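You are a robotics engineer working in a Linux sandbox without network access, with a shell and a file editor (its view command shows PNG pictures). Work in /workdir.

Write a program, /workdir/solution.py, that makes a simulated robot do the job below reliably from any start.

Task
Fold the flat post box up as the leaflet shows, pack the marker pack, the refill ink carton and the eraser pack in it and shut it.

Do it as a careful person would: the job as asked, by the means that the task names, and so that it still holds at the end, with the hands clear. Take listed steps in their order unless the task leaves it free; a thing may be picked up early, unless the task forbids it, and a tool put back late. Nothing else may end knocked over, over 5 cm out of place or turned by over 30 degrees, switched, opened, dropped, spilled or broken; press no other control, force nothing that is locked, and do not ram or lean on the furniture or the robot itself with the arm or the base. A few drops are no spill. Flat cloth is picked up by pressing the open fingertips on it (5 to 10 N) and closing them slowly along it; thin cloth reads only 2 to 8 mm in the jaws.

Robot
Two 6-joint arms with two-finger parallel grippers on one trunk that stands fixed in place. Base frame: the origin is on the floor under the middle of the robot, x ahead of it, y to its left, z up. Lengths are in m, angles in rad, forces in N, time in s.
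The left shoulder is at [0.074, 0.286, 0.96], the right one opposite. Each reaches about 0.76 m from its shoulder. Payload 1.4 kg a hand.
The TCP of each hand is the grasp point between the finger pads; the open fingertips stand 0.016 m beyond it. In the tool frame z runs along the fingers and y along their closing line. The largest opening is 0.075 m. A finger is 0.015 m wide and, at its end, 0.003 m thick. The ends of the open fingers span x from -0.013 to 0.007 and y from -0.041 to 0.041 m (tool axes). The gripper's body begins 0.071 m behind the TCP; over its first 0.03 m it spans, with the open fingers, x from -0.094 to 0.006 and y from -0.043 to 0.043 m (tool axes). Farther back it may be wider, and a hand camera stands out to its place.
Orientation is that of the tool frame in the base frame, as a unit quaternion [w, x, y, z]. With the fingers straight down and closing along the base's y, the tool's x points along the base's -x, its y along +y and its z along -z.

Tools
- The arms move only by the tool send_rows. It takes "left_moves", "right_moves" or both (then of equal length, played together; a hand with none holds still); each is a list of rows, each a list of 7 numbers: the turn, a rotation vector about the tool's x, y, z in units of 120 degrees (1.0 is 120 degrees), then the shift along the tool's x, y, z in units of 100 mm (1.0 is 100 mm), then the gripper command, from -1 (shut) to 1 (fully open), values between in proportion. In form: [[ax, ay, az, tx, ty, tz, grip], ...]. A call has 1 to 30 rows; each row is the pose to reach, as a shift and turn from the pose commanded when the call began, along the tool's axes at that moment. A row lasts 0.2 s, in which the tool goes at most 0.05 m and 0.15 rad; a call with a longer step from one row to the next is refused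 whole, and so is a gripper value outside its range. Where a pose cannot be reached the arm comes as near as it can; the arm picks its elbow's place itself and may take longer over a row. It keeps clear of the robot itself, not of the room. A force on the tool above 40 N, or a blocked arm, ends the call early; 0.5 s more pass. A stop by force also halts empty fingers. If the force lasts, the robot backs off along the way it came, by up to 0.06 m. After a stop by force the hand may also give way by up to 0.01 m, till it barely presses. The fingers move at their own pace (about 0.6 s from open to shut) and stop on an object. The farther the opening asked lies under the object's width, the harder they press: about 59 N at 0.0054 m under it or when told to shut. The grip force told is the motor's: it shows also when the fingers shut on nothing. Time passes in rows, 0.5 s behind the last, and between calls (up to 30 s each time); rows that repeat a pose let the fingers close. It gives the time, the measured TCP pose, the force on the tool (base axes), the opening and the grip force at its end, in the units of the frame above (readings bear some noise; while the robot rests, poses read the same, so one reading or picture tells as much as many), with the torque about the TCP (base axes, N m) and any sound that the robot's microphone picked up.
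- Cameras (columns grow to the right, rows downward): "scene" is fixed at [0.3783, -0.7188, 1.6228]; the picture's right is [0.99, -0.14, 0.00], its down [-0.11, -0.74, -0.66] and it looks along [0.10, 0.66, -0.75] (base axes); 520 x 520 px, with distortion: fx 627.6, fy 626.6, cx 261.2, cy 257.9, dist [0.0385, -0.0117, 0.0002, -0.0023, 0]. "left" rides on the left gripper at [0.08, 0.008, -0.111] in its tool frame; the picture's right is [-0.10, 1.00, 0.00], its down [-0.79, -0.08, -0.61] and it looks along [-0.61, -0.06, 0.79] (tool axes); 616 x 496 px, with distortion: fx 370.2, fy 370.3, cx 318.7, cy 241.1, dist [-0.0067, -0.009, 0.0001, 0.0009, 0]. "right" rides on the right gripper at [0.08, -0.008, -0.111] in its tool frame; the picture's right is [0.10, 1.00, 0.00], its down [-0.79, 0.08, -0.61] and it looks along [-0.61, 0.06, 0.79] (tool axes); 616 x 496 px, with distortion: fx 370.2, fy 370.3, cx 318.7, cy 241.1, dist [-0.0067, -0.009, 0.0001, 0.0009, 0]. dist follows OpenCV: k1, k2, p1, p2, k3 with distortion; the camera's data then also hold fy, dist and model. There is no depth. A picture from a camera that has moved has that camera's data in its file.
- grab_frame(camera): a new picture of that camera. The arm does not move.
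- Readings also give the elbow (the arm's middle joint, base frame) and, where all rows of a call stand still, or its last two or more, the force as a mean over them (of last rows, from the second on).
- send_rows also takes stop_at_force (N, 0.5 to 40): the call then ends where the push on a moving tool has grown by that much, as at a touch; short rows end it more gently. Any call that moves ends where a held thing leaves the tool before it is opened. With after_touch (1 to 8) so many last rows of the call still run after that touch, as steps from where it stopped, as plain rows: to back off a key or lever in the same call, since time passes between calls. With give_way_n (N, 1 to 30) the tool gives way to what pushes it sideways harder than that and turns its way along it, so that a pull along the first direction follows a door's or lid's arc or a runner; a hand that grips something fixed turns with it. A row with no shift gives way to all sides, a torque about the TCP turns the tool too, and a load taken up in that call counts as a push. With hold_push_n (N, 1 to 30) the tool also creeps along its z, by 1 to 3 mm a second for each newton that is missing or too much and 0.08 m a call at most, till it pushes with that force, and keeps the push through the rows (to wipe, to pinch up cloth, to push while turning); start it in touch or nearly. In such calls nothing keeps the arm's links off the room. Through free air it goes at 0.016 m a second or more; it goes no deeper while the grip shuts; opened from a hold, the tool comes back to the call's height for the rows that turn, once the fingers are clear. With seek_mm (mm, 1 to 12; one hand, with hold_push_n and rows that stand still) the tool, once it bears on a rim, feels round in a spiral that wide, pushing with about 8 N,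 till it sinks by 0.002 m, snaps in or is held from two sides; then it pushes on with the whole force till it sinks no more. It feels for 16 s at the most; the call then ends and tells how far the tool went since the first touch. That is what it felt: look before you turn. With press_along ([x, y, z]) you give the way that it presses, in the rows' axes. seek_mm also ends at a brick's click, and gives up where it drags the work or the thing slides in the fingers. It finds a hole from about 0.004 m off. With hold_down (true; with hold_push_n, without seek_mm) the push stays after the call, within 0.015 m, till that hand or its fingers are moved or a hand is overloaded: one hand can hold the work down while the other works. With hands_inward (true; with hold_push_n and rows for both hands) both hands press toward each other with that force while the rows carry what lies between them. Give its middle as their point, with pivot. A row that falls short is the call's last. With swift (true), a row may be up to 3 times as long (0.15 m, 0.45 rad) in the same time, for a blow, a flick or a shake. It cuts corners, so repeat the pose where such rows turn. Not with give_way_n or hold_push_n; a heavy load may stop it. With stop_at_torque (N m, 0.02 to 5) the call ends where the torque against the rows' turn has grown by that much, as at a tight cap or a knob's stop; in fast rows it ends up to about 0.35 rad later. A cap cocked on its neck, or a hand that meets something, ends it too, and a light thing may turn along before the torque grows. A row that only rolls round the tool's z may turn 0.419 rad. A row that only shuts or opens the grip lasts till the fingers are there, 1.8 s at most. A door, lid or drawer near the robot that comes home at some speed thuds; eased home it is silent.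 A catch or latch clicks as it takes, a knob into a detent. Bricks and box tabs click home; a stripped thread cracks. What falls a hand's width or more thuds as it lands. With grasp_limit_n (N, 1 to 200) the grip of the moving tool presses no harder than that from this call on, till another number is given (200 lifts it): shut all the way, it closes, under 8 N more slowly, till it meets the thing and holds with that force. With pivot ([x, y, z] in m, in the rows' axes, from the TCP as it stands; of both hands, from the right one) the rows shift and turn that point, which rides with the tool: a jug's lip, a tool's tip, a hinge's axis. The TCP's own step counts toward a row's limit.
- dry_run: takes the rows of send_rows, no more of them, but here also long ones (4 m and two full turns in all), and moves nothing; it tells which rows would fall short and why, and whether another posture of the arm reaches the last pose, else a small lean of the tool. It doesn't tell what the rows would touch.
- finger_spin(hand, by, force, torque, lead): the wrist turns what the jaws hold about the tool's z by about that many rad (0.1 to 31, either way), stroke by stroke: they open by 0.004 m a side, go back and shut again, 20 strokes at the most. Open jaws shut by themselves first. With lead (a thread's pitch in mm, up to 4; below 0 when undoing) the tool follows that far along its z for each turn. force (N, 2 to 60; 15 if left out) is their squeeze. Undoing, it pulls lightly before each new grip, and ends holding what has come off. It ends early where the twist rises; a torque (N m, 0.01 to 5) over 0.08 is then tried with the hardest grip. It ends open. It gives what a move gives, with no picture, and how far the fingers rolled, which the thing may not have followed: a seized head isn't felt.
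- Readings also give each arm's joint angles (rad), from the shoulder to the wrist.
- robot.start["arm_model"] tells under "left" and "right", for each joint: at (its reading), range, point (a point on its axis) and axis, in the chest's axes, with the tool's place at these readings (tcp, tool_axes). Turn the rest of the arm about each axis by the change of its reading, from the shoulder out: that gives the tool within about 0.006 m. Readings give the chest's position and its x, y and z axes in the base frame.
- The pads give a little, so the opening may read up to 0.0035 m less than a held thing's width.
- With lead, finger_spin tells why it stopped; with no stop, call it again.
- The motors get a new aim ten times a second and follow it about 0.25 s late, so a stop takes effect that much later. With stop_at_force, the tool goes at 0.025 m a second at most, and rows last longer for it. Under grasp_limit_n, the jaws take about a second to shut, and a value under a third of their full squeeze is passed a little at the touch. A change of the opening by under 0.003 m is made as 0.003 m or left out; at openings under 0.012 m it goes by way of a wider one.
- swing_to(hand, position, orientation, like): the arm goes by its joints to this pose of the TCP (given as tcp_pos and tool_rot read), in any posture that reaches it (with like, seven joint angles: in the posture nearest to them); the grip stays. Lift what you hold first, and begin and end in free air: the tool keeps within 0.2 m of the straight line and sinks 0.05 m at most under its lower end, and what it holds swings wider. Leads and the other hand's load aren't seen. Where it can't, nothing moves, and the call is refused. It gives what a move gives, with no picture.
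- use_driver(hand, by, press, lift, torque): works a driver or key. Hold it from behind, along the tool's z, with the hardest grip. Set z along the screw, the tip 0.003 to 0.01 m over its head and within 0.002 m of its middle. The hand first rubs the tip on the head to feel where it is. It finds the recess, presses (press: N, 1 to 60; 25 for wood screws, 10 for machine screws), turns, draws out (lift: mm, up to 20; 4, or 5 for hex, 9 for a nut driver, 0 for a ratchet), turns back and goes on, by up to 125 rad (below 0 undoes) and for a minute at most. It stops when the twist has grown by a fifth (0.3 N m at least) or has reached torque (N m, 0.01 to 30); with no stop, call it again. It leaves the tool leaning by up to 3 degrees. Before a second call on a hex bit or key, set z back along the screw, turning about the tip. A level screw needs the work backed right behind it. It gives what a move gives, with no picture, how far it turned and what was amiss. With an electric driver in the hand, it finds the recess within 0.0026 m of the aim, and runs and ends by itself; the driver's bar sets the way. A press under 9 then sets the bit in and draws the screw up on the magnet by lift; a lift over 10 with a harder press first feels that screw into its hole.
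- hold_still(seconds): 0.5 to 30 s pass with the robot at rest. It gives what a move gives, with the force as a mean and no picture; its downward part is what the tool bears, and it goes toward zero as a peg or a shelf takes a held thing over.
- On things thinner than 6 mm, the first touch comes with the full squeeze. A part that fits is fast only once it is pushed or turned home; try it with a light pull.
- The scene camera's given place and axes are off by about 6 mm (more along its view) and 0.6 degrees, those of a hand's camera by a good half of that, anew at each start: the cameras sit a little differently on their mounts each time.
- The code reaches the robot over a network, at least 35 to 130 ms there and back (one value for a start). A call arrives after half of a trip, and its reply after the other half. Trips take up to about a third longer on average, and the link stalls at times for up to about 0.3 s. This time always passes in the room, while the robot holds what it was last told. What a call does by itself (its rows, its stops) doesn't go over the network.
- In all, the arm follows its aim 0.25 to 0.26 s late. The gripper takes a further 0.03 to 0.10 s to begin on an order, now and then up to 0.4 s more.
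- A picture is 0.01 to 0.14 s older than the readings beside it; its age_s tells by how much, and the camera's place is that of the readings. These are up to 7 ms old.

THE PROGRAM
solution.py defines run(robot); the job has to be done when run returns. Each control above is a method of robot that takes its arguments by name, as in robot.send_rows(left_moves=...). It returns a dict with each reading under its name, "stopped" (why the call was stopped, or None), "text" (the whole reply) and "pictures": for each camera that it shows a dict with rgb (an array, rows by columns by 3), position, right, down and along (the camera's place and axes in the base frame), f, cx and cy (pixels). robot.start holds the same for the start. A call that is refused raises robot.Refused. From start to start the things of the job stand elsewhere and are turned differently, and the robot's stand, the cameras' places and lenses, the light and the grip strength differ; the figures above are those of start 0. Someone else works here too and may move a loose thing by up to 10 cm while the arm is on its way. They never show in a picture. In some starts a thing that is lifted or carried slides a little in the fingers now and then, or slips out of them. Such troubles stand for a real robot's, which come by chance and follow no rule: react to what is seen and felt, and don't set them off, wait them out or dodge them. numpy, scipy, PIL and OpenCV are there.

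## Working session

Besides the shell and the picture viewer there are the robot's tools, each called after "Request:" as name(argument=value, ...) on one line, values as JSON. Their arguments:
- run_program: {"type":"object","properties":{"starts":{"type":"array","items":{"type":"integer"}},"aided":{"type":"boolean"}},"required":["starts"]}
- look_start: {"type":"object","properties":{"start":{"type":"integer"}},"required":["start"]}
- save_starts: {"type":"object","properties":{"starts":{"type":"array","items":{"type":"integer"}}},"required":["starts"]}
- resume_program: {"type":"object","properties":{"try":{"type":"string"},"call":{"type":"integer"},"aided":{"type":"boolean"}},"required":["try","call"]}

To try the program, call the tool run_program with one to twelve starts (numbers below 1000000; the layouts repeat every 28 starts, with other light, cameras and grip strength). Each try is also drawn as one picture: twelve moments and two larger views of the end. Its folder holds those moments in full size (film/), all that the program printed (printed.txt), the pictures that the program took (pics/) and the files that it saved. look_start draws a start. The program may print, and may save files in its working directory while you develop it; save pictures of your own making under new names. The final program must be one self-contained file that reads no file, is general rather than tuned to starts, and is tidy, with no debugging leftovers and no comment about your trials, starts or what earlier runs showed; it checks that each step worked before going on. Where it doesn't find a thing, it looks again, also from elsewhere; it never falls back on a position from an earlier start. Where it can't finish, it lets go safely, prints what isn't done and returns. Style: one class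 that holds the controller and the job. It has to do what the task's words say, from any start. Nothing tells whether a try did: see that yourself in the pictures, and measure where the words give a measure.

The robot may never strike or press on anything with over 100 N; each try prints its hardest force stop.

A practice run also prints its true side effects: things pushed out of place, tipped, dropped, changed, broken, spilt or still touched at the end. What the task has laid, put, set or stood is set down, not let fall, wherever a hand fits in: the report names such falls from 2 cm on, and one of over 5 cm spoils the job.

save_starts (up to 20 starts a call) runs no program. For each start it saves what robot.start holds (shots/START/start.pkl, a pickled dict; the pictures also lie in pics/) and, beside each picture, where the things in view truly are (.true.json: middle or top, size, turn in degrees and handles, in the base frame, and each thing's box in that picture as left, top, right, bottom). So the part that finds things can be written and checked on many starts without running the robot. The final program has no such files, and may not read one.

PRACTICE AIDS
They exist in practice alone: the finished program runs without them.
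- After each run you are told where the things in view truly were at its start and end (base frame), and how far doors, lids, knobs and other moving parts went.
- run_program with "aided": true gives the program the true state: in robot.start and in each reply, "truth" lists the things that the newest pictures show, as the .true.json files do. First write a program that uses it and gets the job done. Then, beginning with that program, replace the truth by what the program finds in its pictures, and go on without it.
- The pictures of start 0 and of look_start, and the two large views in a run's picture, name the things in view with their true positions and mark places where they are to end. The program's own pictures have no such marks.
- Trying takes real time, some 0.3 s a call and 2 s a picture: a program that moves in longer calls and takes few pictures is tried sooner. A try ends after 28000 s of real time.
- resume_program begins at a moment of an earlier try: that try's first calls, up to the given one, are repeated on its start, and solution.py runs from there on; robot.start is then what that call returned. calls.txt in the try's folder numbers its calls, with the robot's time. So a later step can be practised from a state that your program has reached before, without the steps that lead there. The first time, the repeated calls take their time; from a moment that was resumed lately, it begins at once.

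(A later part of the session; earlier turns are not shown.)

```bash
cd /workdir && cat src/a_hunt.py src/a_paths.py
```

```text
# ---------------------------------------------------------------- the table seen from above

MAP_CORNER, MAP_SIZE, CELL = np.array([0, -680]), (240, 370), 4.0
MAP = np.dstack([*(np.indices(MAP_SIZE).T * CELL + MAP_CORNER).T, np.full(MAP_SIZE, TABLE)])
TRAY = (260, 200, 9)
GOODS = {"marker pack": (142, 42, 18), "refill ink carton": (72, 26, 22), "eraser pack": (66, 34, 17)}
CORNERS = np.array(list(product((-0.5, 0.5), (-0.5, 0.5), (0, 1))))
FACES = [(0, 1, 3, 2), (4, 6, 7, 5), (0, 4, 5, 1), (2, 3, 7, 6), (0, 2, 6, 4), (1, 5, 7, 3)]
HUES = dict(zip(GOODS, ((228, 16), (356, 14), (138, 28))))


def rectangle(length, width, *_):
    return np.array([(1, 1), (-1, 1), (-1, -1), (1, -1)]) * (length, width) / 2


def stamp(outlines, place, corner=MAP_CORNER, size=MAP_SIZE):
    """The cells that these outlines cover at that place."""
    cells = np.zeros(size, "u1")
    for outline in outlines:
        points = apply(on_table(*place), np.pad(outline, ((0, 0), (0, 1))))[:, :2]
        cv2.fillPoly(cells, [np.rint((points - corner)[:, ::-1] / CELL * 16).astype("i4")], 1, shift=4)
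    return cells


def best_place(evidence, outlines, headings):
    """Where a flat shape stands out most from what is round it."""
    found = []
    for heading in headings:
        shape = stamp(outlines, (0, 0, heading), -80 * CELL, (161, 161))
        ring = cv2.dilate(shape, np.ones((9, 9), "u1")) - shape
        score = cv2.filter2D(evidence.astype("f4"), -1, shape / shape.sum() - ring / ring.sum(), borderType=cv2.BORDER_CONSTANT)
        found.append((score.max(), *MAP[np.unravel_index(score.argmax(), MAP_SIZE)][:2], heading))
    return np.array(max(found)[1:])


def distance_from(cells):
    return distance_transform_edt(~cells) * CELL if cells.any() else np.full(MAP_SIZE, 500.0)


def painted(rgb, name):
    """The pixels that have the colour of one of the goods."""
    hue, purity, value = cv2.split(cv2.cvtColor(rgb.astype("f4"), cv2.COLOR_RGB2HSV))
    middle, reach = HUES[name]
    return (np.abs(wrap(hue - middle)) < reach) & (purity * value > 12 + np.minimum(0.35 * value, 30))


def coverage(evidence, corners):
    """The sum of the evidence within the silhouettes of cuboids, and their areas (Green's theorem)."""
    starts = corners[:, FACES]
    sides = np.roll(starts, -1, 2) - starts
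    pixels = starts[..., None, :] + sides[..., None, :] * (np.arange(0.5, 20) / 20)[:, None]
    inside = np.minimum(pixels - (0.5, 0), (evidence.shape[1] - 1, np.inf)).reshape(len(corners), -1, 2)
    sums = sample(np.cumsum(evidence, 1, "f4"), inside).reshape(pixels.shape[:-1])
    total, area = ((values.mean(-1) * sides[..., 1]).sum(-1) for values in (sums, pixels[..., 0]))
    return (total * (area > 0)).sum(1), np.maximum(area, 0).sum(1)



# ---------------------------------------------------------------- strokes of the hands
# Each function gives named lists of waypoints in the box frame for tool axes R.

# One way to do a step; holds are the ways in which the other hand may keep the blank still meanwhile,
# and sequels those in which it may finish the step while the first hand stays where its strokes end.
Way = namedtuple("Way", "name hand strokes keys cost holds sequels")
Hold = namedtuple("Hold", "point R force opening shut", defaults=(0, 0))
HOVER = 55.0
LAST = {"front": "inner", "back": "flap"}  # the panels that end these two chains
PRISE = 9.0  # the push that lifts a flat edge
DWELL = 15  # rows for which a crease is kept bent, so that it springs back less
COUNTER = 0.3  # share of a push that the holding hand leans against
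PACE = {"rock": 5, "prise": 5, "enter": 4, "hold": 9, "bend": 8, "roll": 8, "stand": 8, "press": 4, "release": 16}  # mm a row
AJAR = 85, 55, 57  # back wall, lid and flap when the tucking begins
# What the same hinges may show after a try at shutting, some with a spread of their own.
DOWN = ((88, 3), (96, 6), (84, 3)), ((87, 3), (76, 8), (80, 8))
SPRUNG = ((50, 3), (54, 4), 20), ((50, 3), (38, 10), (55, 6)), (20, 40, (55, 6))
GRIP_HEIGHT, GRIP_FORCE = 6.0, 14.0  # of the fingertips on the goods
SLOTS = dict(zip(GOODS, (((14, 0), (25, 0)), ((-21, 39), (-23, 39)), ((-22, -44), (-23, -33)))))  # on the way down, at rest
PRESSING = [stance(heading, pitch, lean) for heading in range(0, 360, 30)
            for pitch, lean in ((0, 0), (30, 0), (0, 30), (0, -30), (25, 30), (25, -30), (40, 0))]


def press_holds(points, force):
    return [Hold((*point[:2], CARD), R, force, 0) for point in points for R in PRESSING]


def grip_holds(points, force, heading=0):
    """Grips on a wall with the fingers clear of the back ears."""
    holds = [Hold(point, stance(heading + flip, pitch), force, 36) for point in points for flip in (0, 180) for pitch in (-12, 0, 20, 40)]
    outline = np.linspace(FINGER[[1, 2]], FINGER[[0, 4]], 8).reshape(-1, 3) - TIP * UP
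    return [hold for hold in holds if all(u < 50 or z > 51 for u, _, z in outline @ hold.R.T + hold.point)]


FRONT_GRIPS = grip_holds([(-58, v, 28) for v in (-55, 0, 55)], 8, 90)
SIDE_GRIPS = grip_holds([(u, 92 * s, 25) for u in (-15, 15) for s in SIDE.values()], 18)
RIM_PRESSES = [Hold((-55.5, v, 53), rot(V, -42) @ stance(heading, pitch), 15, 8, 8)  # clear of the closing lid
               for v in (-40, 0, 40) for heading in (90, -90) for pitch in (0, 15, 30)]
BASE_PRESSES = [hold for hold in press_holds([(20, v) for v in (-30, 0, 30)], 21)  # clear of the upright lid
                if ((BODY_BALLS[:, :3] - TIP * UP) @ hold.R[0] + BODY_BALLS[:, 3]).max() < 50]


def clear_of_roll(hold):
    """Whether a holding hand stays out of the sweep of the front wall's inner half."""
    balls = np.vstack([FINGER_BALLS, BODY_BALLS])
    u, v, z = ((balls[:, :3] - TIP * UP) @ hold.R.T + hold.point).T
    return (np.maximum(np.abs(v) - 89, np.hypot(u + 58, z - 50) - 48) > balls[:, 3]).all()


# A side that is held upright stops the front wall; one that leans out lets it pass.
ROLL_GRIPS = list(filter(clear_of_roll, grip_holds([(u, 92 * s, 25) for u in (15, 23) for s in SIDE.values()], 16)))


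def key_poses(strokes):
    """A few of the poses that the strokes pass through, with the forces and the openings there."""
    path = sum(strokes.values(), [])
    keys = [shifted(path[0], UP * HOVER)]
    for T, effort in path:
        if all(np.abs(T - key)[:3].max(0) @ [40, 40, 40, 1] + 3 * np.abs(effort - other)[1:4].max() > 22 for key, other in keys):
            keys.append((T, effort))
    poses, efforts = map(np.array, zip(*keys))
    return poses, efforts[:, 1:4], efforts[:, 0]


def hinge_line(name, along):
    """A point on the hinge of a flat panel, the hinge's axis, the way out and how far the edge is."""
    _, point, axis, _ = PANELS[name]
    out, outline = np.cross(UP, axis), PANELS[LAST.get(name, name)][3]
    return point + along * np.abs(axis), axis, out, dot(outline - point[:2], out[:2]).max()


def holding(point, R, force, opening, shut):
    """Takes a standing wall between the fingers, or sets their tips on the card, and presses down."""
    def at(height, opening, force=0):
        return aim(R, point + height * UP, opening, -UP * force, lead=lowest(R))

    return {"hold": [at(3, opening), at(3, shut)] + [at(0, shut)] * (3 if opening > shut else 1) + [at(0, shut, force)],
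            "release": [at(0, shut), at(2, opening), at(4, opening), at(6, opening), shifted(at(6, opening), -60 * R[:, 2])]}


def swinging(which, end, R):
    """Sweeps an ear between the fingers, pinches it and turns it round its corner, nearly up to its side."""
    away, inward = (-U if end == "front" else U), -SIDE[which] * V

    def turned(angle, opening, height=31, far=46, aside=0):
        Q = rot(np.cross(away, inward), angle)
        return aim(Q @ R, 58.3 * away - 91.5 * inward + Q @ (away * far - inward * aside) + height * UP, opening, lead=lowest(R))

    return {"grip": [turned(26, OPEN, far=11, aside=6), turned(26, 44, far=32), turned(26, 16), turned(26, 0), turned(26, 0)],
            "swing": [turned(angle, 0) for angle in np.linspace(26, 163, 12)] + [turned(163, 0)] * (DWELL if end == "back" else 1),
            "release": [turned(angle, 0) for angle in np.linspace(163, 90, 5)]
            + [turned(90, 24), turned(90, 24), turned(90, 24, 75)]}


def folded(name, **angles):
    """Pose of a panel when the hinges have these angles."""
    return panel_poses([angles.get(hinge, 0) for hinge in HINGES])[NAMES.index(name)]


def with_finger(R, side, point, opening, force=(0, 0, 0)):
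    """A waypoint with the tip of the finger that lies toward that side at the point."""
    across = R[:, 1] * np.sign(R[:, 1] @ side)
    return aim(R, point - across * opening / 2, opening, force, np.asarray(point), lowest(R))


def prising(name, along, R):
    """A finger's heel slides along the table against the edge of a flat panel. As the finger rocks
    onto its toe it takes the edge up; then it swivels under it and rises till the crease gives."""
    hinge, axis, out, length = hinge_line(name, along)

    def at(inside, height, push, down, pitch=0, swivel=8, lean=11):
        Q = rot(UP, swivel * np.sign(np.cross(R[:, 0], out)[2])) @ rot(axis, -lean) @ R @ rot(V, -pitch)
        heel = hinge * [1, 1, 0] + out * (length - inside) + UP * (height + max(0, (HEEL - TOE) * Q[2, 0]))
        return aim(Q, heel - 22 * Q[:, 1] * np.sign(Q[:, 1] @ out), 44, -push * out - down * UP, heel, HEEL)

    rises = [at(3 + 0.7 * height ** 2 / length, height, np.interp(height, (15, 35, 100), (20, 13, 6)),
                np.interp(height, (0, 15), (6, -130 / length)), 26, -10, 24) for height in length * np.array([0, 0.15, 0.4, 0.7])]
    return {"push": [at(-7, 5, 0, 0), at(-7, 0, 0, 3), at(0, 0, 9, 4), at(0, 0, 20, 7)],
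            "rock": [at(0, 0, 20, 7), at(0, 0, 20, 6.5, 26)], "prise": rises}


def bending(name, along, R, now):
    """A finger's pad lifts the edge of a side, gets behind it and bends it so far over that it
    springs back to upright."""
    hinge, axis, out, length = hinge_line(name, along)

    def at(angle, force=(0, 0, 0), drop=0.0, outside=0.0):
        point = hinge + rot(axis, angle) @ (out * length - UP * CARD / 2) - drop * rot(axis, max(angle, 80)) @ out
        return with_finger(rot(axis, -np.interp(angle, (20, 90), (22, 0))) @ R, out, point + out * outside,
                           np.interp(angle, (30, 90), (44, 34)), force)

    def behind(angle, force=5.0):
        way = rot(axis, angle) @ (UP - out * np.interp(angle, (30, 90), (1.2, 0.15)))
        return at(angle, way * force, np.interp(angle, (95, 130), (15, 12)))

    return {"enter": [at(now, drop=-5, outside=14), at(now, drop=15, outside=14), at(now, drop=15)],
            "bend": [behind(angle) for angle in (32, 50, 70, 90, 110, 128, 145, 158) if angle > now + 4],
            "dwell": [behind(158)] * DWELL,
            "release": [behind(133, 2.5), behind(108, 1), at(78, drop=10, outside=4), shifted(at(78, outside=4), 40 * UP)]}


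def rolling(along, R, tilt, front, now):
    """The back of one finger pushes the upper half of the front wall over, then straight down, as a wall
    that is pushed in swings the ears into its way. The other finger backs the wall, the sooner the more
    the hand is tilted, and the jaws squeeze both halves together."""
    def behind(front, over, opening, force=0, ahead=0, tilt=tilt):
        point = apply(chained("inner", front, 0.6 * over, 0.4 * over), (-144 if force else -140, along, 0))
        return with_finger(rot(V, -tilt) @ R, U, point + ahead * U, opening, rot(V, min(front + 0.85 * over, 180)) @ UP * force)

    def backing(u, z, opening, force):
        return with_finger(rot(V, -33) @ R, -U, (u, along, z), opening, force * U)

    if now > 75:
        bend = [backing(-112, 26, OPEN, 0), backing(-85, 30, OPEN, 2), backing(-63, 37, OPEN, 7), backing(-63, 37, 38, 7)]
        roll = [behind(90, 118, 37, 9)]
    else:
        bend = [behind(front, now, 14, 0, -50, 0), behind(front, now, 14, 0, -8, 0), behind(70, now + 8, 30, tilt=0)]
        bend += [behind(90, over, 60, 7, ahead, tilt * min(over / 68, 1)) for over, ahead in ((20, 5), (45, 3), (68, -1), (90, -3))
                 if now + 10 <= over <= max(now + 35, 68)]
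        roll = [behind(90, 95, 64 - tilt, 9, -2), behind(90, 118, 48 - tilt / 2, 9)]
    return {"bend": bend, "roll": roll + [behind(90, 135, 31, 9, tilt=tilt / 2)],
            "squeeze": [aim(R, np.array([u, along, 16]), opening, -force * UP, lead=lowest(R))
                        for u, opening, force in ((-50, 28, 7), (-54, 18, 5), (-58, 0, 2), (-58, 0, 2), (-58, 0, 2))]}


def pinched(name, along, R, first, second, angle, force=(0, 0, 0), opening=0):
    """A waypoint with the last panel of a chain between the fingers."""
    hinge, _, out, _ = hinge_line(name, along)
    T = chained(name, first, second, angle)
    tilt = Rotation.align_vectors([T[:3, 2]], [-out])[0].as_matrix()
    return aim(tilt @ R, apply(T, hinge + 24 * out), opening, force, lead=lowest(R))


def pinching(name, along, R, first, second, now):
    """Brings one finger under the last panel of a chain, and pinches it."""
    hinge, _, out, length = hinge_line(name, along)
    slope = now + (first + second) * ("wing" not in name)
    angle = now - slope + np.interp(slope, (0, 70, 125), (42, 70, 125))
    shut = [pinched(name, along, R, first, second, angle, opening=opening) for opening in (14, 0, 0)]

    def under(far):
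        u, v, z = apply(chained(name, first, second, now), hinge + far * out - 13 * UP)
        return with_finger(shut[0][0][:3, :3], out, (u, v, max(z, 0)), 44, -3 * UP * (z < 0))

    return [under(length + 20), under(length - 6)] + shut


def withdrawing(rest):
    return [rest] + [shifted(rest, -far * rest[0][:3, 2], 36) for far in (0, 4, 60)]


def erecting(along, R, *now):
    """Pulls the front wall upright by its inner half."""
    def held(front, over, force=0):
        return pinched("inner", along, R, front, over / 2, over / 2, rot(V, front) @ (UP - 0.6 * U) * force)

    return {"grip": pinching("inner", along, R, *now), "bend": [held(25, 30, 5), held(60, 15, 5), held(88, 6, 6)],
            "release": withdrawing(held(50, 25))}


def lifting(along, R, *now):
    """Pulls the lid up taut by its flap, which bends the crease of the back wall, then turns the flap in."""
    def held(back, lid, flap, pull=0, press=0):
        return pinched("flap", along, R, back, lid, flap, rot(-V, back + lid) @ U * pull - press * UP)

    return {"grip": pinching("flap", along, R, *now),
            "raise": [held(18, 30, 0, 2), held(22, 50, 0, 5), held(58, 17, 0, 8), held(58, 17, 0, 8)],
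            "turn": [held(40, 20, 0), held(10, 12, 60, press=3), held(0, 0, 112, press=5), held(0, 0, 112, press=5)],
            "release": withdrawing(held(5, 7, 60))}


def pulling(name, along, R, back, lid, now):
    """Pinches a wing of the raised lid and turns it up while it lays the lid down. Then
    one fingertip stands on the lid, and the other closes on the panel and presses it nearly flat."""
    hinge, axis, out, _ = hinge_line(name, along)

    def standing(angle, force, height=0, lever=32):
        span, rise = 58 - lever * np.cos(np.radians(183 - angle)), 32 * np.sin(np.radians(183 - angle)) - 2.2
        return with_finger(rot(axis, np.degrees(np.arctan2(rise, span))) @ R, -out, hinge - 58 * out + UP * (CARD / 2 + height),
                           np.hypot(span, rise), -force * UP - 3.5 * out * (height < 10))

    return {"grip": pinching(name, along, R, back, lid, now),
            "pull": [pinched(name, along, R, back * share, lid * share, max(angle, now), -force * UP)
                     for share, angle, force in ((0.7, 65, 3), (0.35, 85, 5), (0, 112, 5))],
            "bend": [standing(75, 1, 7)],
            "stand": [standing(75, 5), standing(75, 20)],
            "press": [standing(angle, 20) for angle in (100, 120, 135, 150, 170)] + [standing(178, 20, lever=40)] * 3,
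            "release": [standing(140, 14), standing(80, 4), standing(80, 0, 65)]}


def shutting(along, R, back, lid):
    """The shut fingers lift the lid by its front corner, then push low on it, so that the back wall
    stands up before the lid comes down. Later one stands on the table and the other is a fence for the box."""
    def at(back, lid, far, force=0.0, drag=0.3, shift=(0, 0, 0)):
        Q, (u, v, z) = rot(V, 36) @ R, apply(folded("lid", back=back, lid=lid), (109.6 + far, along, 0)) + shift
        return aim(Q, np.array([u, v, max(z, 2)]), 0, rot(-V, back + lid) @ (UP + U * drag) * force, lead=lowest(Q))

    def behind(u, z, opening=OPEN, force=0, tilt=18):
        return with_finger(rot(V, tilt) @ R, U, (u, along, z), opening, -force * (UP + 0.2 * U))

    if back + lid < 65:
        strokes = {"enter": [at(back, lid, 113, shift=(40, 0, 10)), at(back, lid, 113, shift=(26, 0, -16)),
                             at(back, lid, 113, 1, -0.5, (-4, 0, -16))],
                   "raise": [at(max(back, 35), max(lid, 25), 85, 2), at(65, max(lid, 22), 38, 3)]}
    else:
        strokes = {"enter": [at(back, lid, 30, shift=(45, 0, 20)), at(back, lid, 22, shift=(14, 0, 0))],
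                   "raise": [at(80, lid, 22, 4)]}
    return {**strokes, "bend": [at(90, max(lid, 28), 36, 6), at(90, max(lid, 45), 38, 7)],
            "slide": [at(90, max(lid, 50), 46, 5), at(86, max(lid, 59), 60, 3, -0.3)],
            "leave": [behind(55, 100, 0, tilt=36), behind(166, 48)],
            "fence": [behind(166, 12), behind(138, 7), behind(138, 0), behind(138, 0, force=18)]}


def tucking(along, R):
    """The front fingertip turns the flap in till it lies against its pad, and takes it down behind the
    front wall, while the rear one keeps the lid from rising. The pad leaves outward, as it would pull
    the flap up again, and the rear finger takes the lid down and presses it home."""
    def front(point, tilt, inward=0.0, down=0.0, opening=55):
        return with_finger(rot(V, -tilt) @ R, -U, point + along * V, opening, np.array([inward, 0, -down]))

    def rear(z, down=0.0):
        return with_finger(R, U, (-28, along, z), 66, -down * UP)

    return {"touch": [front(flap_spot(*AJAR) + 16 * UP, 18), front(flap_spot(*AJAR) + (1, 0, -4), 18, 0.5, 1.5)],
            "catch": [front(flap_spot(85, 61, 66), 18, 0.5, 3)],
            "bend": [front((-52, 0, 87), 9, 3, 4), front((-42, 0, 82), 1, 5, 5), front((-38, 0, 77), -1, 5.5, 5),
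                     front((-41, 0, 66), 6, 5.5, 5), front((-44, 0, 51), 15, 5, 6)],
            "hop": [front((-48, 0, 56), 7, 2, 5, 58), front((-62, 0, 59), -1, 0, 5, 70), front((-74, 0, 58), -4, 0, 6, 74),
                    front((-80, 0, 66), 0, opening=74), rear(72)],
            "press": [rear(50, 5), rear(50, 9)], "release": [rear(z) for z in (52, 58, 120)]}


def pressing(along, R):
    """The fingertips lie across the top of the doubled front wall and press on it, harder and harder."""
    def at(height, force=0):
        return aim(R, np.array([-56.5, along, 52 + height]), 5, force * (0.15 * U - UP), lead=lowest(R))

    return {"land": [at(12), at(0, 4)], "press": [at(0, force) for force in (12, 16, 21)]}


def chained(name, first, second, angle):
    """Pose of a panel that hangs on two others, for the angles of the three hinges."""
    parent = PANELS[name][0]
    return folded(name, **{PANELS[parent][0]: first, parent: second, name: angle})


def way_of(name, hand, strokes, cost=0.0, holds=(), sequels=()):
    return Way(name, hand, strokes, key_poses(strokes), cost, holds, sequels)


def picking(name, R):
    """Takes one of the goods across its width, in its own frame."""
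    def at(z, opening):
        return aim(R, (GRIP_HEIGHT + z + abs(R[2, 1]) * wide / 2.5) * UP, opening)

    wide, pitch = GOODS[name][1] + 22, -np.degrees(R[2, 0])
    lookout = np.array([np.sign(R[0, 0]) * (25 + 2.4 * pitch), -90 * R[1, 2], 80])
    return {"view": [aim(R @ rot(V, min(pitch, 28)), lookout, OPEN)],
            "reach": [at(42, OPEN), at(26, wide), at(0, wide)], "grip": [at(0, 0)] * 3 + [at(25, 0)],
            "lift": [shifted(at(95, 0), R[:, 2] * (-100, -100, 0))]}


def drawing(name, distance):
    """Draws one of the goods nearer with the fingertips on its top; the frame's x points away from the arm."""
    def at(x, z, force=0):
        return aim(R, np.array([x, 0, GOODS[name][2] + z]), 8, -force * (UP + 0.4 * U), lead=TOE)

    R = stance(0, np.interp(distance, (640, 700), (40, 53)))
    return [at(-8, 45), at(-8, 0), at(-8, 0, 8), at(-65, 0, 8), at(-65, 0), at(-65, 60)]


def placing(name, R):
    """Lowers one of the goods clear of the walls, shifts it to its place and sets it down."""
    def at(place, z, opening=0, force=0):
        return aim(R, np.array([*place, CARD + GRIP_HEIGHT + z]), opening, -force * UP)

    (entry, rest), loose = SLOTS[name], GOODS[name][1] + 7
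    return {"lower": [at(entry, 55), at(entry, 5), at(rest, 2), at(rest, 0, 0, 2)],
            "release": [at(rest, 0, loose)] * 3 + [at(rest, 22, loose), at(entry, 60, loose), at((0, 0), 95, OPEN)]}


def firmness(hand, points):
    """A stretched arm presses less firmly; this counts like room."""
    return np.interp(np.linalg.norm(from_base(hand, points), axis=-1), (590, 625, 640, 740), (50, 16, 8, 0))


def thrust(hand, points, forces):
    """An arm can't push hard straight away from its shoulder and keep its fingertips down; this counts like room."""
    outward = dot(np.asarray(forces)[..., :2], unit(from_base(hand, points)))
    return np.interp(outward, (11, 15, 17, 20), (50, 16, 8, 4))


def flap_spot(back, lid, flap):
    """The place on the flap's outside by which it is tucked in."""
    return apply(chained("flap", back, lid, flap), (246, 0, 0))


def lid_guess(back, lid, flap):
    return {"back": back, "lid": lid, "flap": flap, **dict.fromkeys(WINGS, (92, 3))}
```

```bash
cd /workdir && cat src/b_control.py src/c_zplan.py
```

```text
# Parts of the estimated state. Each arm has six joint offsets, a shift of its base (2), a shift
# of its tool (3) and the sag of its wrist; the scene camera has a shift and a turn.
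PLACE, FOLDS = slice(0, 3), slice(3, 17)
ERRORS = {"scene": slice(17, 23), "left": slice(23, 35), "right": slice(35, 47)}
# Places to which the box may be moved, as steps in x, y and heading from where it lies.
STEP, MOST_STEPS = np.array([25, 25, 12]), np.array([12, 16, 16])
ARMS_APART = np.array([-3, 8])  # least gap between the arms as they are and as they are commanded
# How far a detour takes the first joint, the middle ones and the last toward their parked angles.
DETOURS = [(0, 0, 0), (0, 1, 0), (0.4, 0, 0), (0.3, 0.5, 0), (0.5, 0.5, 1), (1, 0, 0)]
VERTICAL = np.array([0, 0, 1, 0, 0, 0])
MATCH = 0.4  # the box counts as seen if this share of its edges is found
ARM_DOUBT = [0.7, 1, 1, 3, 3, 3, 7, 5, 1.5, 1.5, 1.5, 1]


class BoxPacker:
    """The controller and the job."""

    def __init__(self, robot):
        self.robot, self.reading = robot, robot.start
        self.state = np.zeros(47)
        self.state[[ERRORS[hand].stop - 1 for hand in SIDE]] = 1.8
        self.doubt = np.diag(np.r_[[8, 8, 2], [0.3] * 14, [7] * 3, [0.7] * 3, ARM_DOUBT * 2] ** 2)
        self.sent, self.joints, self.effort, self.lag, self.extra, self.settled = ({} for _ in range(6))
        for hand in SIDE:
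            self.effort[hand] = np.r_[OPEN, np.zeros(6)]
            self.rebase(hand)
            self.settled[hand] = 4
        self.mount = {h: inv(self.sent[h]) @ told_pose(robot.start["pictures"][h]) for h in SIDE}
        self.mount_error = {hand: np.zeros(3) for hand in SIDE}
        self.mount_shifts = {hand: [] for hand in SIDE}
        self.ground = np.full((*MAP_SIZE, 3), 500.0)
        self.tray, self.goods, self.packed, self.missed = None, {}, set(), set()
        self.picture, self.guesses = None, ()
        self.helper, self.hold, self.load, self.clicks = None, None, (), 0

    # ------------------------------------------------------------ what is known

    @property
    def box(self):
        return on_table(*self.state[PLACE])

    def angle(self, hinge):
        return self.state[FOLDS][HINGES.index(hinge)]

    def panel(self, name):
        return panel_poses(self.state[FOLDS])[NAMES.index(name)]

    def forget(self, index, value, spread):
        self.doubt[index], self.doubt[:, index] = 0, 0
        self.state[index], self.doubt[index, index] = value, spread ** 2

    def expect(self, hinge, angle=None, spread=15.0):
        """Notes what an action should have done to a hinge."""
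        self.forget(FOLDS.start + HINGES.index(hinge), self.angle(hinge) if angle is None else angle,
                    spread)

    def expect_folds(self, spread, **angles):
        """An angle may come with a spread of its own."""
        for hinge, angle in angles.items():
            self.expect(hinge, *np.r_[angle, spread][:2])

    def expect_place(self, spread=8.0, place=None):
        """Notes that the box may have moved."""
        for i, value in enumerate(self.state[PLACE].copy() if place is None else place):
            self.forget(i, value, spread if i < 2 else spread / 2.5)

    def read_joints(self, hand):
        return np.delete(self.reading[hand + "_joint angles"], 2)

    def opening(self, hand):
        return self.reading[hand + "_gripper_width"] * 1000

    def joint_error(self, hand, q, errors):
        T, J = forward(hand, q)
        weight = np.r_[-UP, np.cross(T[:3, :3] @ [-30, 0, -110], -UP)] @ J / 400
        return np.radians(errors[:6] + errors[11] * weight * [0, 0, 0, 1, 1, 0])

    def true_pose(self, hand, q, errors=None):
        """Where the tool really is when the motors read q."""
        errors = self.state[ERRORS[hand]] if errors is None else errors
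        T = forward(hand, q + self.joint_error(hand, q, errors))[0]
        return pose(p=(*errors[6:8], 0)) @ T @ pose(p=errors[8:11])

    def motor_angles(self, hand, T):
        errors = self.state[ERRORS[hand]]
        q = solve(hand, pose(p=(*-errors[6:8], 0)) @ T @ pose(p=-errors[8:11]))[0]
        return q - self.joint_error(hand, q, errors)

    def tool(self, hand):
        """Measured pose of the tool in the box frame."""
        return inv(self.box) @ self.true_pose(hand, self.read_joints(hand))

    # ------------------------------------------------------------ moving

    def rebase(self, hand):
        """The robot has taken the pose at which it stopped for its command."""
        self.joints[hand], self.lag[hand], self.extra[hand] = self.read_joints(hand), np.zeros(6), np.zeros(6)
        self.sent[hand], self.settled[hand] = forward(hand, self.joints[hand])[0], 0
        self.effort[hand] = np.r_[self.effort[hand][0], np.zeros(6)]

    def settle(self, hand):
        """Learns from where a free arm has come to rest what its command and its friction are."""
        q, lead = self.read_joints(hand), self.lag[hand] * DEAD_BAND - DROOP
        self.settled[hand] = 1 if np.abs(q - self.joints[hand]).max() > 0.05 else self.settled[hand] + 1
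        self.sent[hand] = blend(self.sent[hand], forward(hand, q + lead)[0], 1 / min(self.settled[hand], 4))
        self.lag[hand] = np.clip((solve(hand, self.sent[hand])[0] + DROOP - q) / DEAD_BAND, -1, 1)
        self.joints[hand], self.extra[hand] = q, np.zeros(6)

    def send(self, steps):
        """One call of rows, from lists of (commanded pose, joint angles, effort)."""
        rows = {}
        for hand, todo in steps.items():
            changes = [(inv(self.sent[hand]) @ T, effort[0]) for T, _, effort in todo]
            rows[hand + "_moves"] = [np.r_[turn_of(T) / 120, T[:3, 3] / 100, np.clip(2 * opening / OPEN - 1, -1, 1)].tolist()
                                     for T, opening in changes]
        try:
            self.reading = self.robot.send_rows(**rows)
        except self.robot.Refused as refusal:
            self.log("REFUSED", str(refusal)[:150])
            for hand in steps:
                self.joints[hand] = self.read_joints(hand)
            return False
        self.clicks += str(self.reading.get("heard")).count("click")
        short = re.search(r"out of reach\D*(\d+)", self.reading["text"])
        for hand in SIDE:
            if self.reading["stopped"] and not short:
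                self.rebase(hand)
            elif hand in steps and (not short or int(short[1]) > 1):
                self.sent[hand], self.joints[hand], self.effort[hand] = steps[hand][int(short[1]) - 2 if short else -1]
        return not (short or self.reading["stopped"])

    def limit_grip(self, hand, force=200):
        row = [0] * 6 + [min(2 * self.effort[hand][0] / OPEN - 1, 1)]
        self.reading = self.robot.send_rows(**{hand + "_moves": [row]}, grasp_limit_n=force)

    def play(self, tracks, tries=4):
        """Sends lists of (joint angles, effort), leading the soft joints by what friction and the
        wanted force take. Returns whether the robot got through them."""
        steps, origins = {hand: [] for hand in tracks}, []
        for i in range(min(map(len, tracks.values()))):
            goals, parts = {}, 1
            for hand, track in tracks.items():
                q, effort = track[i]
                self.lag[hand] = np.clip(self.lag[hand] + (q - self.joints[hand]) / 0.004, -1, 1)
                lead = self.lag[hand] * DEAD_BAND - DROOP + effort[1:] @ forward(hand, q)[1] / STIFFNESS
                lead += self.extra[hand] * min(np.linalg.norm(effort[1:4]) / 3.5, 1)
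                self.joints[hand], self.effort[hand] = q, effort
                before = steps[hand][-1][0] if steps[hand] else self.sent[hand]
                goals[hand] = before, forward(hand, np.clip(q + lead, LOWEST, HIGHEST))[0]
                change = inv(before) @ goals[hand][1]
                parts = max(parts, np.linalg.norm(change[:3, 3]) / 48, np.linalg.norm(turn_of(change)) / 8.3)
            origins += [i] * int(np.ceil(parts))
            for hand, (before, goal) in goals.items():
                steps[hand] += [(blend(before, goal, f), self.joints[hand], self.effort[hand])
                                for f in np.linspace(0, 1, int(np.ceil(parts)) + 1)[1:]]
        for i in range(0, len(origins), 30):
            if not self.send({hand: todo[i:i + 30] for hand, todo in steps.items()}):
                # Neither a panel that gives way between the fingers nor a holding hand that is blocked is a reason to stop.
                row = re.search(rf"row (\d+) (.*left the tool|.{self.helper} hand.*blocked)", self.reading["text"])
                return bool(row and tries) and self.play(
                    {hand: track[origins[i + int(row[1]) - 1]:] for hand, track in tracks.items()}, tries - 1)
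        return True

    def move(self, paths, step=12.0, frame=None):
        """Takes hands through waypoints in straight lines; the frame is the box's unless given."""
        frame = self.box if frame is None else frame
        now = {hand: (self.true_pose(hand, self.joints[hand]), self.effort[hand]) for hand in paths}
        tracks = {hand: [] for hand in paths}
        for i in range(max(map(len, paths.values()))):
            goals, parts = {}, 1
            for hand, path in paths.items():
                T, effort = path[min(i, len(path) - 1)]
                goals[hand] = frame @ T, np.r_[effort[0], (effort[1:].reshape(2, 3) @ frame[:3, :3].T).ravel()]
                change, more = inv(now[hand][0]) @ goals[hand][0], goals[hand][1] - now[hand][1]
                parts = max(parts, np.linalg.norm(change[:3, 3]) / step, np.linalg.norm(more[1:4]) * 3 / step,
                            np.linalg.norm(turn_of(change)) / min(6, step / 2), abs(more[0]) / 20)
            for hand, (T, effort) in goals.items():
                start, before = now[hand]
                tracks[hand] += [(self.motor_angles(hand, blend(start, T, f)), before + (effort - before) * f)
                                 for f in np.linspace(0, 1, int(np.ceil(parts)) + 1)[1:]]
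            now = goals
        return self.play(tracks)

    def insist(self, hand, times=1, most=75.0, axes=1):
        """Leads an arm that pushes and is held back by as much more as it lacks on these axes, up to a limit."""
        q = self.joints[hand]
        J = forward(hand, q)[1]
        for _ in range(times):
            lack = axes * (J @ (q - self.read_joints(hand)))
            if np.linalg.norm(lack[:3]) < 3:
                break
            extra = self.extra[hand] + np.linalg.solve(J, lack)
            self.extra[hand] = extra * min(1, most / np.linalg.norm(J[:3] @ extra))
            if not self.play({hand: [(q, self.effort[hand])]}):
                return False
        return True

    def room(self, points):
        """Distances from the table's front edge, from anything on it or the robot's stand, and from tall things."""
        cell = np.clip((points[..., :2] - MAP_CORNER) / CELL + 0.5, 0, np.array(MAP_SIZE) - 1).astype(int)
        return np.moveaxis(self.ground[cell[..., 0], cell[..., 1]], -1, 0)

    def clearance(self, balls):
        """Distance from the table and what stands about."""
        radius, height = balls[..., 3], balls[..., 2] - TABLE
        _, low, tall = self.room(balls)
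        table = height + np.where(np.arange(radius.shape[-1]) < 2 * len(FINGER_BALLS), 100, 10)
        return (np.min([table, tall + height / 5, np.hypot(low, np.maximum(height - 25, 0))], 0) - radius).min(-1)

    def box_balls(self, box):
        rows = EDGES[::4]
        poses = box @ panel_poses(self.state[FOLDS])[rows[:, 0].astype(int)]
        return np.einsum("nij,nj->ni", poses, np.c_[rows[:, 1:3], np.ones((len(rows), 2))])

    def raised(self, hand, T, height):
        """The pose at that height, pointing outward as far as the wrist needs it."""
        axis = np.cross(unit(np.r_[from_base(hand, T[:, 3]), 0]), UP)
        poses = np.array([pose(rot(axis, tilt) @ T[:3, :3], (*T[:2, 3], height)) for tilt in range(0, 70, 10)])
        return poses[np.argmax(np.minimum(solve(hand, poses)[1], min(0.15, solve(hand, T)[1])))]

    def route(self, hand, goal, opening):
        """Poses that lead to the goal, and by how much they come nearer to things than they should."""
        start, other = self.true_pose(hand, self.joints[hand]), OTHER[hand]
        shift = np.r_[self.state[ERRORS[hand]][6:8], 0, 0]
        other_arm = np.vstack([arm_balls(other, self.true_pose(other, self.joints[other]), self.effort[other][0])[1],
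                               arm_balls(other, self.sent[other], self.effort[other][0])[1] + shift + (0, 0, 0, 8)])
        box, best = self.box_balls(self.box), (None, np.inf)
        for detour, height in product(DETOURS, (0, 90, 140, 200, 270)):
            ends = [start, goal]
            if height:
                ends = [self.raised(hand, T, max(T[2, 3], TABLE + height)) for T in ends]
            stops = [solve(hand, T)[0] for T in ends]
            if any(detour):
                stops[1:1] = [q + (PARKED - q) * np.repeat(detour, (1, 4, 1)) for q in stops]
            poses = [blend(start, ends[0], f) for f in np.linspace(0, 1, int(ends[0][2, 3] - start[2, 3] + 69) // 35)]
            for a, b in zip(stops, stops[1:]):
                poses += [forward(hand, q)[0] for q in np.linspace(a, b, int(np.abs(b - a).max() / 0.1) + 2)[1:]]
            poses += [blend(ends[1], goal, f) for f in np.linspace(0, 1, int(ends[1][2, 3] - goal[2, 3]) // 35 + 2)[1:]]
            margin, balls = arm_balls(hand, np.array(poses), opening)
            room = np.array([self.clearance(balls), off_body(balls - shift), gap(balls, other_arm) - 10, gap(balls, box),
                             margin * 300 + 15])
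            lack = (np.minimum(room[:, [0, -1]].min(1), 15)[:, None] - room).max()
            if lack < best[1]:
                best = poses, lack
            if lack < 1:
                break
        return best

    def travel(self, hand, waypoint, frame=None):
        """Goes to a waypoint through free air. Returns whether the hand got there."""
        goal, opening = (self.box if frame is None else frame) @ waypoint[0], waypoint[1][0]
        before = self.effort[hand][0]
        poses, lack = self.route(hand, goal, max(opening, before))
        if lack > 5 and not self.hold and frame is not None and self.route(OTHER[hand], forward(OTHER[hand], PARKED)[0], OPEN)[1] < 5:
            self.park(OTHER[hand])
            poses, lack = self.route(hand, goal, max(opening, before))
        if lack > 15:
            self.log("NO WAY", hand, round(lack))
            return False
        poses[-1:] = [blend(poses[-2], goal, f) for f in (0.55, 0.85, 1)]
        arrived = self.play({hand: [(self.motor_angles(hand, T), np.r_[opening if i else before, np.zeros(6)])
                                    for i, T in enumerate(poses[1:])]})
        self.settle(hand)
        return arrived

    def park(self, hand):
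        if np.abs(self.joints[hand] - PARKED).max() > 0.15:
            self.travel(hand, (forward(hand, PARKED)[0], [OPEN]), np.eye(4))

    def set_jaws(self, hand, *openings):
        self.play({hand: [(self.joints[hand], np.r_[opening, self.effort[hand][1:]]) for opening in np.repeat(openings, 2)]})

    # ------------------------------------------------------------ choosing how and where

    def ease(self, hand, poses, forces, opening):
        """Room to the joints' limits and to things for tool poses, and the balls of the arm as it
        is and as it is commanded."""
        errors = self.state[ERRORS[hand]]
        poses, offsets = pose(p=(*-errors[6:8], 0)) @ poses, np.radians(errors[:6])
        margin, balls = arm_balls(hand, poses, opening, offsets)
        led_margin, led_balls = arm_balls(hand, led(hand, poses, forces, offsets), opening) if np.any(forces) else (margin, balls)
        room = np.minimum(300 * np.minimum(margin, led_margin) - 10, np.minimum(off_body(balls), off_body(led_balls)))
        balls = balls + (*errors[6:8], 0, 0)
        tips = balls[..., [0, len(FINGER_BALLS)], :]
        ground = np.where(tips[..., 2] < TABLE + 20, self.room(tips)[0], np.inf).min(-1)
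        room = np.min([room, ground, self.clearance(balls), thrust(hand, poses[..., 3], forces)], 0)
        return room, np.array([balls, led_balls])

    def leeway(self, way, boxes):
        """How much room an arm has for its strokes, for each pose of the box."""
        room = 720 - np.linalg.norm(from_base(way.hand, boxes @ way.keys[0][0, :, 3]), axis=1)
        if way.holds:
            points = np.einsum("nij,kj->nki", boxes, [(*point, 1) for point in {hold.point for hold in way.holds}])
            room = np.minimum(room, np.minimum(firmness(OTHER[way.hand], points), self.room(points)[0] - 10).max(1))
        for T, force, opening in zip(*way.keys):
            open_ = room > 0
            room[open_] = np.minimum(room[open_], self.ease(way.hand, boxes[open_] @ T, boxes[open_, :3, :3] @ force, opening)[0])
        return room

    def best_way(self, ways, place, spare=8):
        """The cheapest of the ways that can be done at that place, and a hold for the other hand.
        A hand that holds the blank already keeps its hold."""
        box, rated = on_table(*place), []
        for way in ways:
            if not self.hold or (way.hand != self.helper and self.hold.point in [hold.point for hold in way.holds]):
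                ease, balls, push = self.rate(way, box)
                if ease > spare:
                    rated.append((way.cost - min(ease, 50) / 50, len(rated), way, balls.reshape(2, -1, 4), COUNTER * push))
        standing = self.box_balls(box)
        standing = standing[standing[:, 2] > TABLE + 10]
        for _, _, way, balls, push in sorted(rated):
            if not way.holds:
                return way, None
            holds = [self.hold] if self.hold else way.holds
            poses = box @ np.array([[pose(hold.R, hold.point + z * UP - TIP * hold.R[:, 2]) for z in (0, 70)] for hold in holds])
            ease, helper = self.ease(OTHER[way.hand], poses, np.array([(-UP * hold.force - push, 0 * UP) for hold in holds]), 0)
            leeway = np.min([ease.min(1), self.room(poses[:, 0, :3, 3])[0] - 10, firmness(OTHER[way.hand], poses[:, 0, :3, 3]),
                             gap(helper[0, :, 0], standing) + [0.3 * spare + 2 * hold.point[2] for hold in holds]], 0)
            fit = leeway > spare
            apart = (gap(helper[:, fit, 0], balls[:, None]).T - ARMS_APART).min(1)
            leeway[fit] = np.minimum(leeway[fit], apart)
            i = np.argmax(np.minimum(leeway, 45) - 40 * poses[:, 0, 2, 2] * (leeway > spare))
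            if leeway[i] > spare and (not way.sequels or self.sequel(way, box)[1] > spare):
                return way, holds[i]
        return None, None

    def footing(self, boxes):
        """How far the box stays from the things on the table, and its base from the table's edge."""
        points = self.box_balls(np.eye(4))[::2]
        edge, low, _ = self.room(np.einsum("nij,kj->nki", boxes, points))
        return np.minimum(low.min(1), edge[:, (np.abs(points[:, :2]) < [64, 94]).all(1)].min(1) + 10)

    def approach(self, hand, strokes, height=HOVER, blind=False, guesses=()):
        """Hovers over the start of the strokes and looks. Returns whether the hand got there and
        the box is where it was."""
        hover, place = shifted(next(iter(strokes.values()))[0], UP * height), self.state[PLACE].copy()
        if not (self.travel(hand, hover) and (self.look(hand, *guesses) or blind)) or np.abs(self.state[PLACE] - place).max() > 30:
            return False
        arrived = self.move({hand: [hover]}, step=6)
        self.settle(hand)
        return arrived

    def carry(self, way, places):
        """Slides the box through these places."""
        hand, strokes = way.hand, way.strokes
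        self.park(OTHER[hand])
        if not self.approach(hand, strokes):
            return self.refind()
        T, effort = strokes["hold"][-1]
        T = pose(p=3 * UP * (effort[3] == 0)) @ T
        self.move({hand: strokes["hold"] + [(T, effort)] + [(inv(self.box) @ on_table(*place) @ T, effort) for place in places[1:]]}, 18)
        self.expect_place(6 - effort[3], places[-1])
        self.move({hand: strokes["release"]}, 18)
        if not self.look(hand):
            self.refind()

    def prepare(self, ways, later=()):
        """Moves the box if it must, sets the helping hand on it and hovers with the working one."""
        sure, spare = False, 8
        for _ in range(9):
            way, hold = self.best_way(ways, self.state[PLACE], spare)
            if self.hold and not way:
                self.hands_off()
                continue
            if not way:
                spare = self.relocate(ways, later)
                continue
            self.log("way", way.name, way.hand, next(iter(way.strokes.values()))[0][0][:3, 2], *([np.array(hold.point[:2]), hold.R[:, 2]] if hold and not self.hold else []))
            if not self.hold:
                self.park(way.hand if hold else OTHER[way.hand])
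            if hold and not self.hold and self.approach(OTHER[way.hand], holding(*hold), 65, sure):
                self.helper, self.hold = OTHER[way.hand], hold
                self.move({self.helper: holding(*hold)["hold"]}, PACE["hold"])
                self.expect_place()
            if hold is self.hold and self.approach(way.hand, way.strokes, blind=sure):
                return way
            self.refind()
            sure, spare = True, spare + 8 * sure
        raise RuntimeError("could not bring the box within reach")

    def work(self, hand, path, step=12.0):
        """Moves one hand while the other, if it holds the blank, leans against its push."""
        paths = {hand: path}
        if self.hold:
            T = inv(self.box) @ self.true_pose(self.helper, self.joints[self.helper])
            paths[self.helper] = [(T, aim(T[:3, :3], UP, self.hold.shut, -UP * self.hold.force - push[1:4] * [COUNTER, COUNTER, 0])[1])
                                  for _, push in path]
        return self.move(paths, step)

    def let_go(self):
        """Takes the helping hand off the blank."""
        if self.hold:
            path = holding(*self.hold)["release"]
            self.move({self.helper: path}, 14, self.true_pose(self.helper, self.joints[self.helper]) @ inv(path[0][0]))
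            self.helper = self.hold = None
            self.expect_place()

    def perform(self, hand, strokes):
        """Runs the strokes from the hover and leaves the hand in free air. Returns whether all went well."""
        through, gain = self.move({hand: [shifted(next(iter(strokes.values()))[0], 6 * UP)]}), 1.0
        for key, path in strokes.items():
            if key in ("push", "rock", "prise"):
                path = [self.bearing_down(hand, waypoint, gain) for waypoint in path]
            through = through and (self.bend(hand, path, last=4) if key == "bend" else self.work(hand, path, PACE.get(key, 12)))
            # The jaws' motor bears half of a push on one finger, and tells it without the friction of the arm.
            felt = 2 * self.reading[hand + "_grip_force"]
            checks = {"grip": self.opening(hand) > 0.8, "push": felt > 1.2, "rock": felt > 1.2,
                      "prise": "bend" not in strokes or self.fingertips(hand)[2] < 70}
            through = through and checks.get(key, True)
            self.tell(key, hand, cam=hand)
            if not through:
                self.retreat(hand)
                break
            if key == "push":
                gain = np.clip(PRISE / felt, 0.78, 1.15)
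        self.settle(hand)
        return through

    def fingertips(self, hand):
        return apply(self.tool(hand), TIP * UP)

    def retreat(self, hand, rise=60):
        """Stops pushing, lets go and rises from wherever the hand is."""
        here = self.tool(hand), self.effort[hand]
        self.work(hand, [shifted(here, UP * height, max(self.opening(hand), 30)) for height in (1, 2, 4, rise)])

    def relocate(self, ways, later, away=False):
        """Moves the box to a place where one of the ways can be done, and the later ones too if
        possible, or else to a place from which it gets there with another grip. Returns the room to ask for there."""
        steps = np.indices(2 * MOST_STEPS + 1).reshape(3, -1).T - MOST_STEPS
        places = self.state[PLACE] + steps * STEP
        boxes, handles = on_table(*places.T), self.handles()
        footing, grips = self.footing(boxes), np.zeros((len(steps), len(handles)), "i1")
        for i, handle in enumerate(handles):
            free = (footing > min(footing[len(steps) // 2] - 3, 8)) & ((handle.name == "wall") | (steps[:, 2] == 0))
            grips[free, i] = np.clip(self.leeway(handle, boxes[free]), 0, 50)

        def room_from(start):
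            """The room that each handle has on the straight way to each place."""
            cells = np.rint(np.linspace(start + 0 * steps, steps, 12)).astype(int) + MOST_STEPS
            return grips[np.ravel_multi_index(cells.T, 2 * MOST_STEPS + 1)].min(1)

        steps, places, boxes, footing = [values[(footing > 8) & grips.any(1)] for values in (steps, places, boxes, footing)]
        room = room_from(0)
        direct = room.max(1)
        leeways = [np.array([self.leeway(way, boxes) for way in options]) for options in [ways, *later]]
        for spare in (16, 8, 3, 0):
            cost = np.linalg.norm(steps, axis=1) / 16 - np.interp(footing, (8, 16, 40), (-1.5, 0.4, 1)) + (direct < 12)
            cost += 3 * away * (np.abs(steps).max(1) < 3)
            for i, (options, leeway) in enumerate(zip([ways, *later], leeways)):
                costs = np.array([[way.cost] for way in options]) + 2 - np.minimum(leeway, 50) / 25
                cost += np.where(leeway > spare, costs, 2.5 if i else np.inf).min(0) * 0.7 ** i
            for n in range(min(150, np.isfinite(cost).sum())):
                best = cost.argmin()
                via = np.minimum(direct, room_from(steps[best]).max(1))
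                stop = best if direct[best] >= 12 else np.minimum(via, footing).argmax()
                if via[stop] >= 12 and self.best_way(ways, places[best], spare)[0]:
                    handle = handles[np.argmax(np.where(room[stop] >= 12, room[stop] / 25 - [h.cost for h in handles], -9))]
                    self.log("carry to", places[stop].round(), handle.hand, spare, n, places[best].round() if stop != best else "")
                    if steps[stop].any():
                        self.carry(handle, np.linspace(self.state[PLACE], places[stop], 12))
                    return min(spare / 2, spare - 3)
                cost += 0.5 * (np.abs(steps - steps[best]).max(1) < 3)
                cost[best] = np.inf
        raise RuntimeError("found no place where the arms reach the " + ways[0].name)

    def rate(self, way, box):
        """The room that a way has, the balls of the arm along it, and its hardest level push."""
        keys, forces, opening = way.keys
        forces = forces @ box[:3, :3].T
        ease, balls = self.ease(way.hand, box @ keys, forces, opening)
        return ease.min(), balls, forces[np.hypot(*forces.T[:2]).argmax()] * [1, 1, 0]

    def sequel(self, way, box):
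        """The best of a way's sequels, and the room that it has."""
        T, effort = sum(way.strokes.values(), [])[-1]
        first = self.ease(way.hand, box @ T, box[:3, :3] @ effort[1:4], effort[0])[1]
        rooms = []
        for sequel in way.sequels:
            ease, balls, _ = self.rate(sequel, box)
            rooms.append(min(ease, 40, *gap(balls, first[:, None]).min(1) - ARMS_APART))
        best = np.argmax([room - sequel.cost * (room > 20) for room, sequel in zip(rooms, way.sequels)])
        return way.sequels[best], rooms[best]

    def handles(self):
        """The ways to take hold of the box to slide it; only a grip on a wall can turn it too."""
        sides = [s for which, s in SIDE.items() if self.angle(which + " side") > 70 and self.chain("lid").sum() < 75]
        grips = grip_holds([(0, 91.5 * s, 25) for s in sides], 0) + grip_holds([(-58, 0, 28)], 0, 90) * (self.clicks >= 2)
        holds = {"wall": grips, "base": press_holds([(30, 0)], 8)[::7] * (len(sides) < 2 and self.clicks < 2)}
        return [way_of(name, hand, holding(*hold), 3 * hold.R[2, 2] + 2 * (name == "base"))
                for hand, name in product(SIDE, holds) for hold in holds[name]]

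    def hands_off(self):
        """The hands leave in the reverse order of their coming, so that neither is in the other's way."""
        if self.hold:
            self.park(OTHER[self.helper])
            self.let_go()

    def bend(self, hand, path, most=75.0, axes=1, step=8, last=2):
        """Follows a path against a stiff crease. Returns whether there was no stop."""
        return all(self.work(hand, [point], step) and self.insist(hand, last if point is path[-1] else 2 * point[1][1:].any(), most, axes)
                   for point in path)

    def bearing_down(self, hand, waypoint, gain):
        """An arm that pushes away from its shoulder tends to rise, and one that pushes toward it to dig in."""
        T, effort = waypoint
        out = unit((T[:3, 3] - apply(inv(self.box), (60, 300 * SIDE[hand], 0)))[:2])
        push = gain * effort[1:3]
        return T, np.r_[effort[0], push, effort[3] - 0.48 * push @ out, gain * effort[4:]]
```

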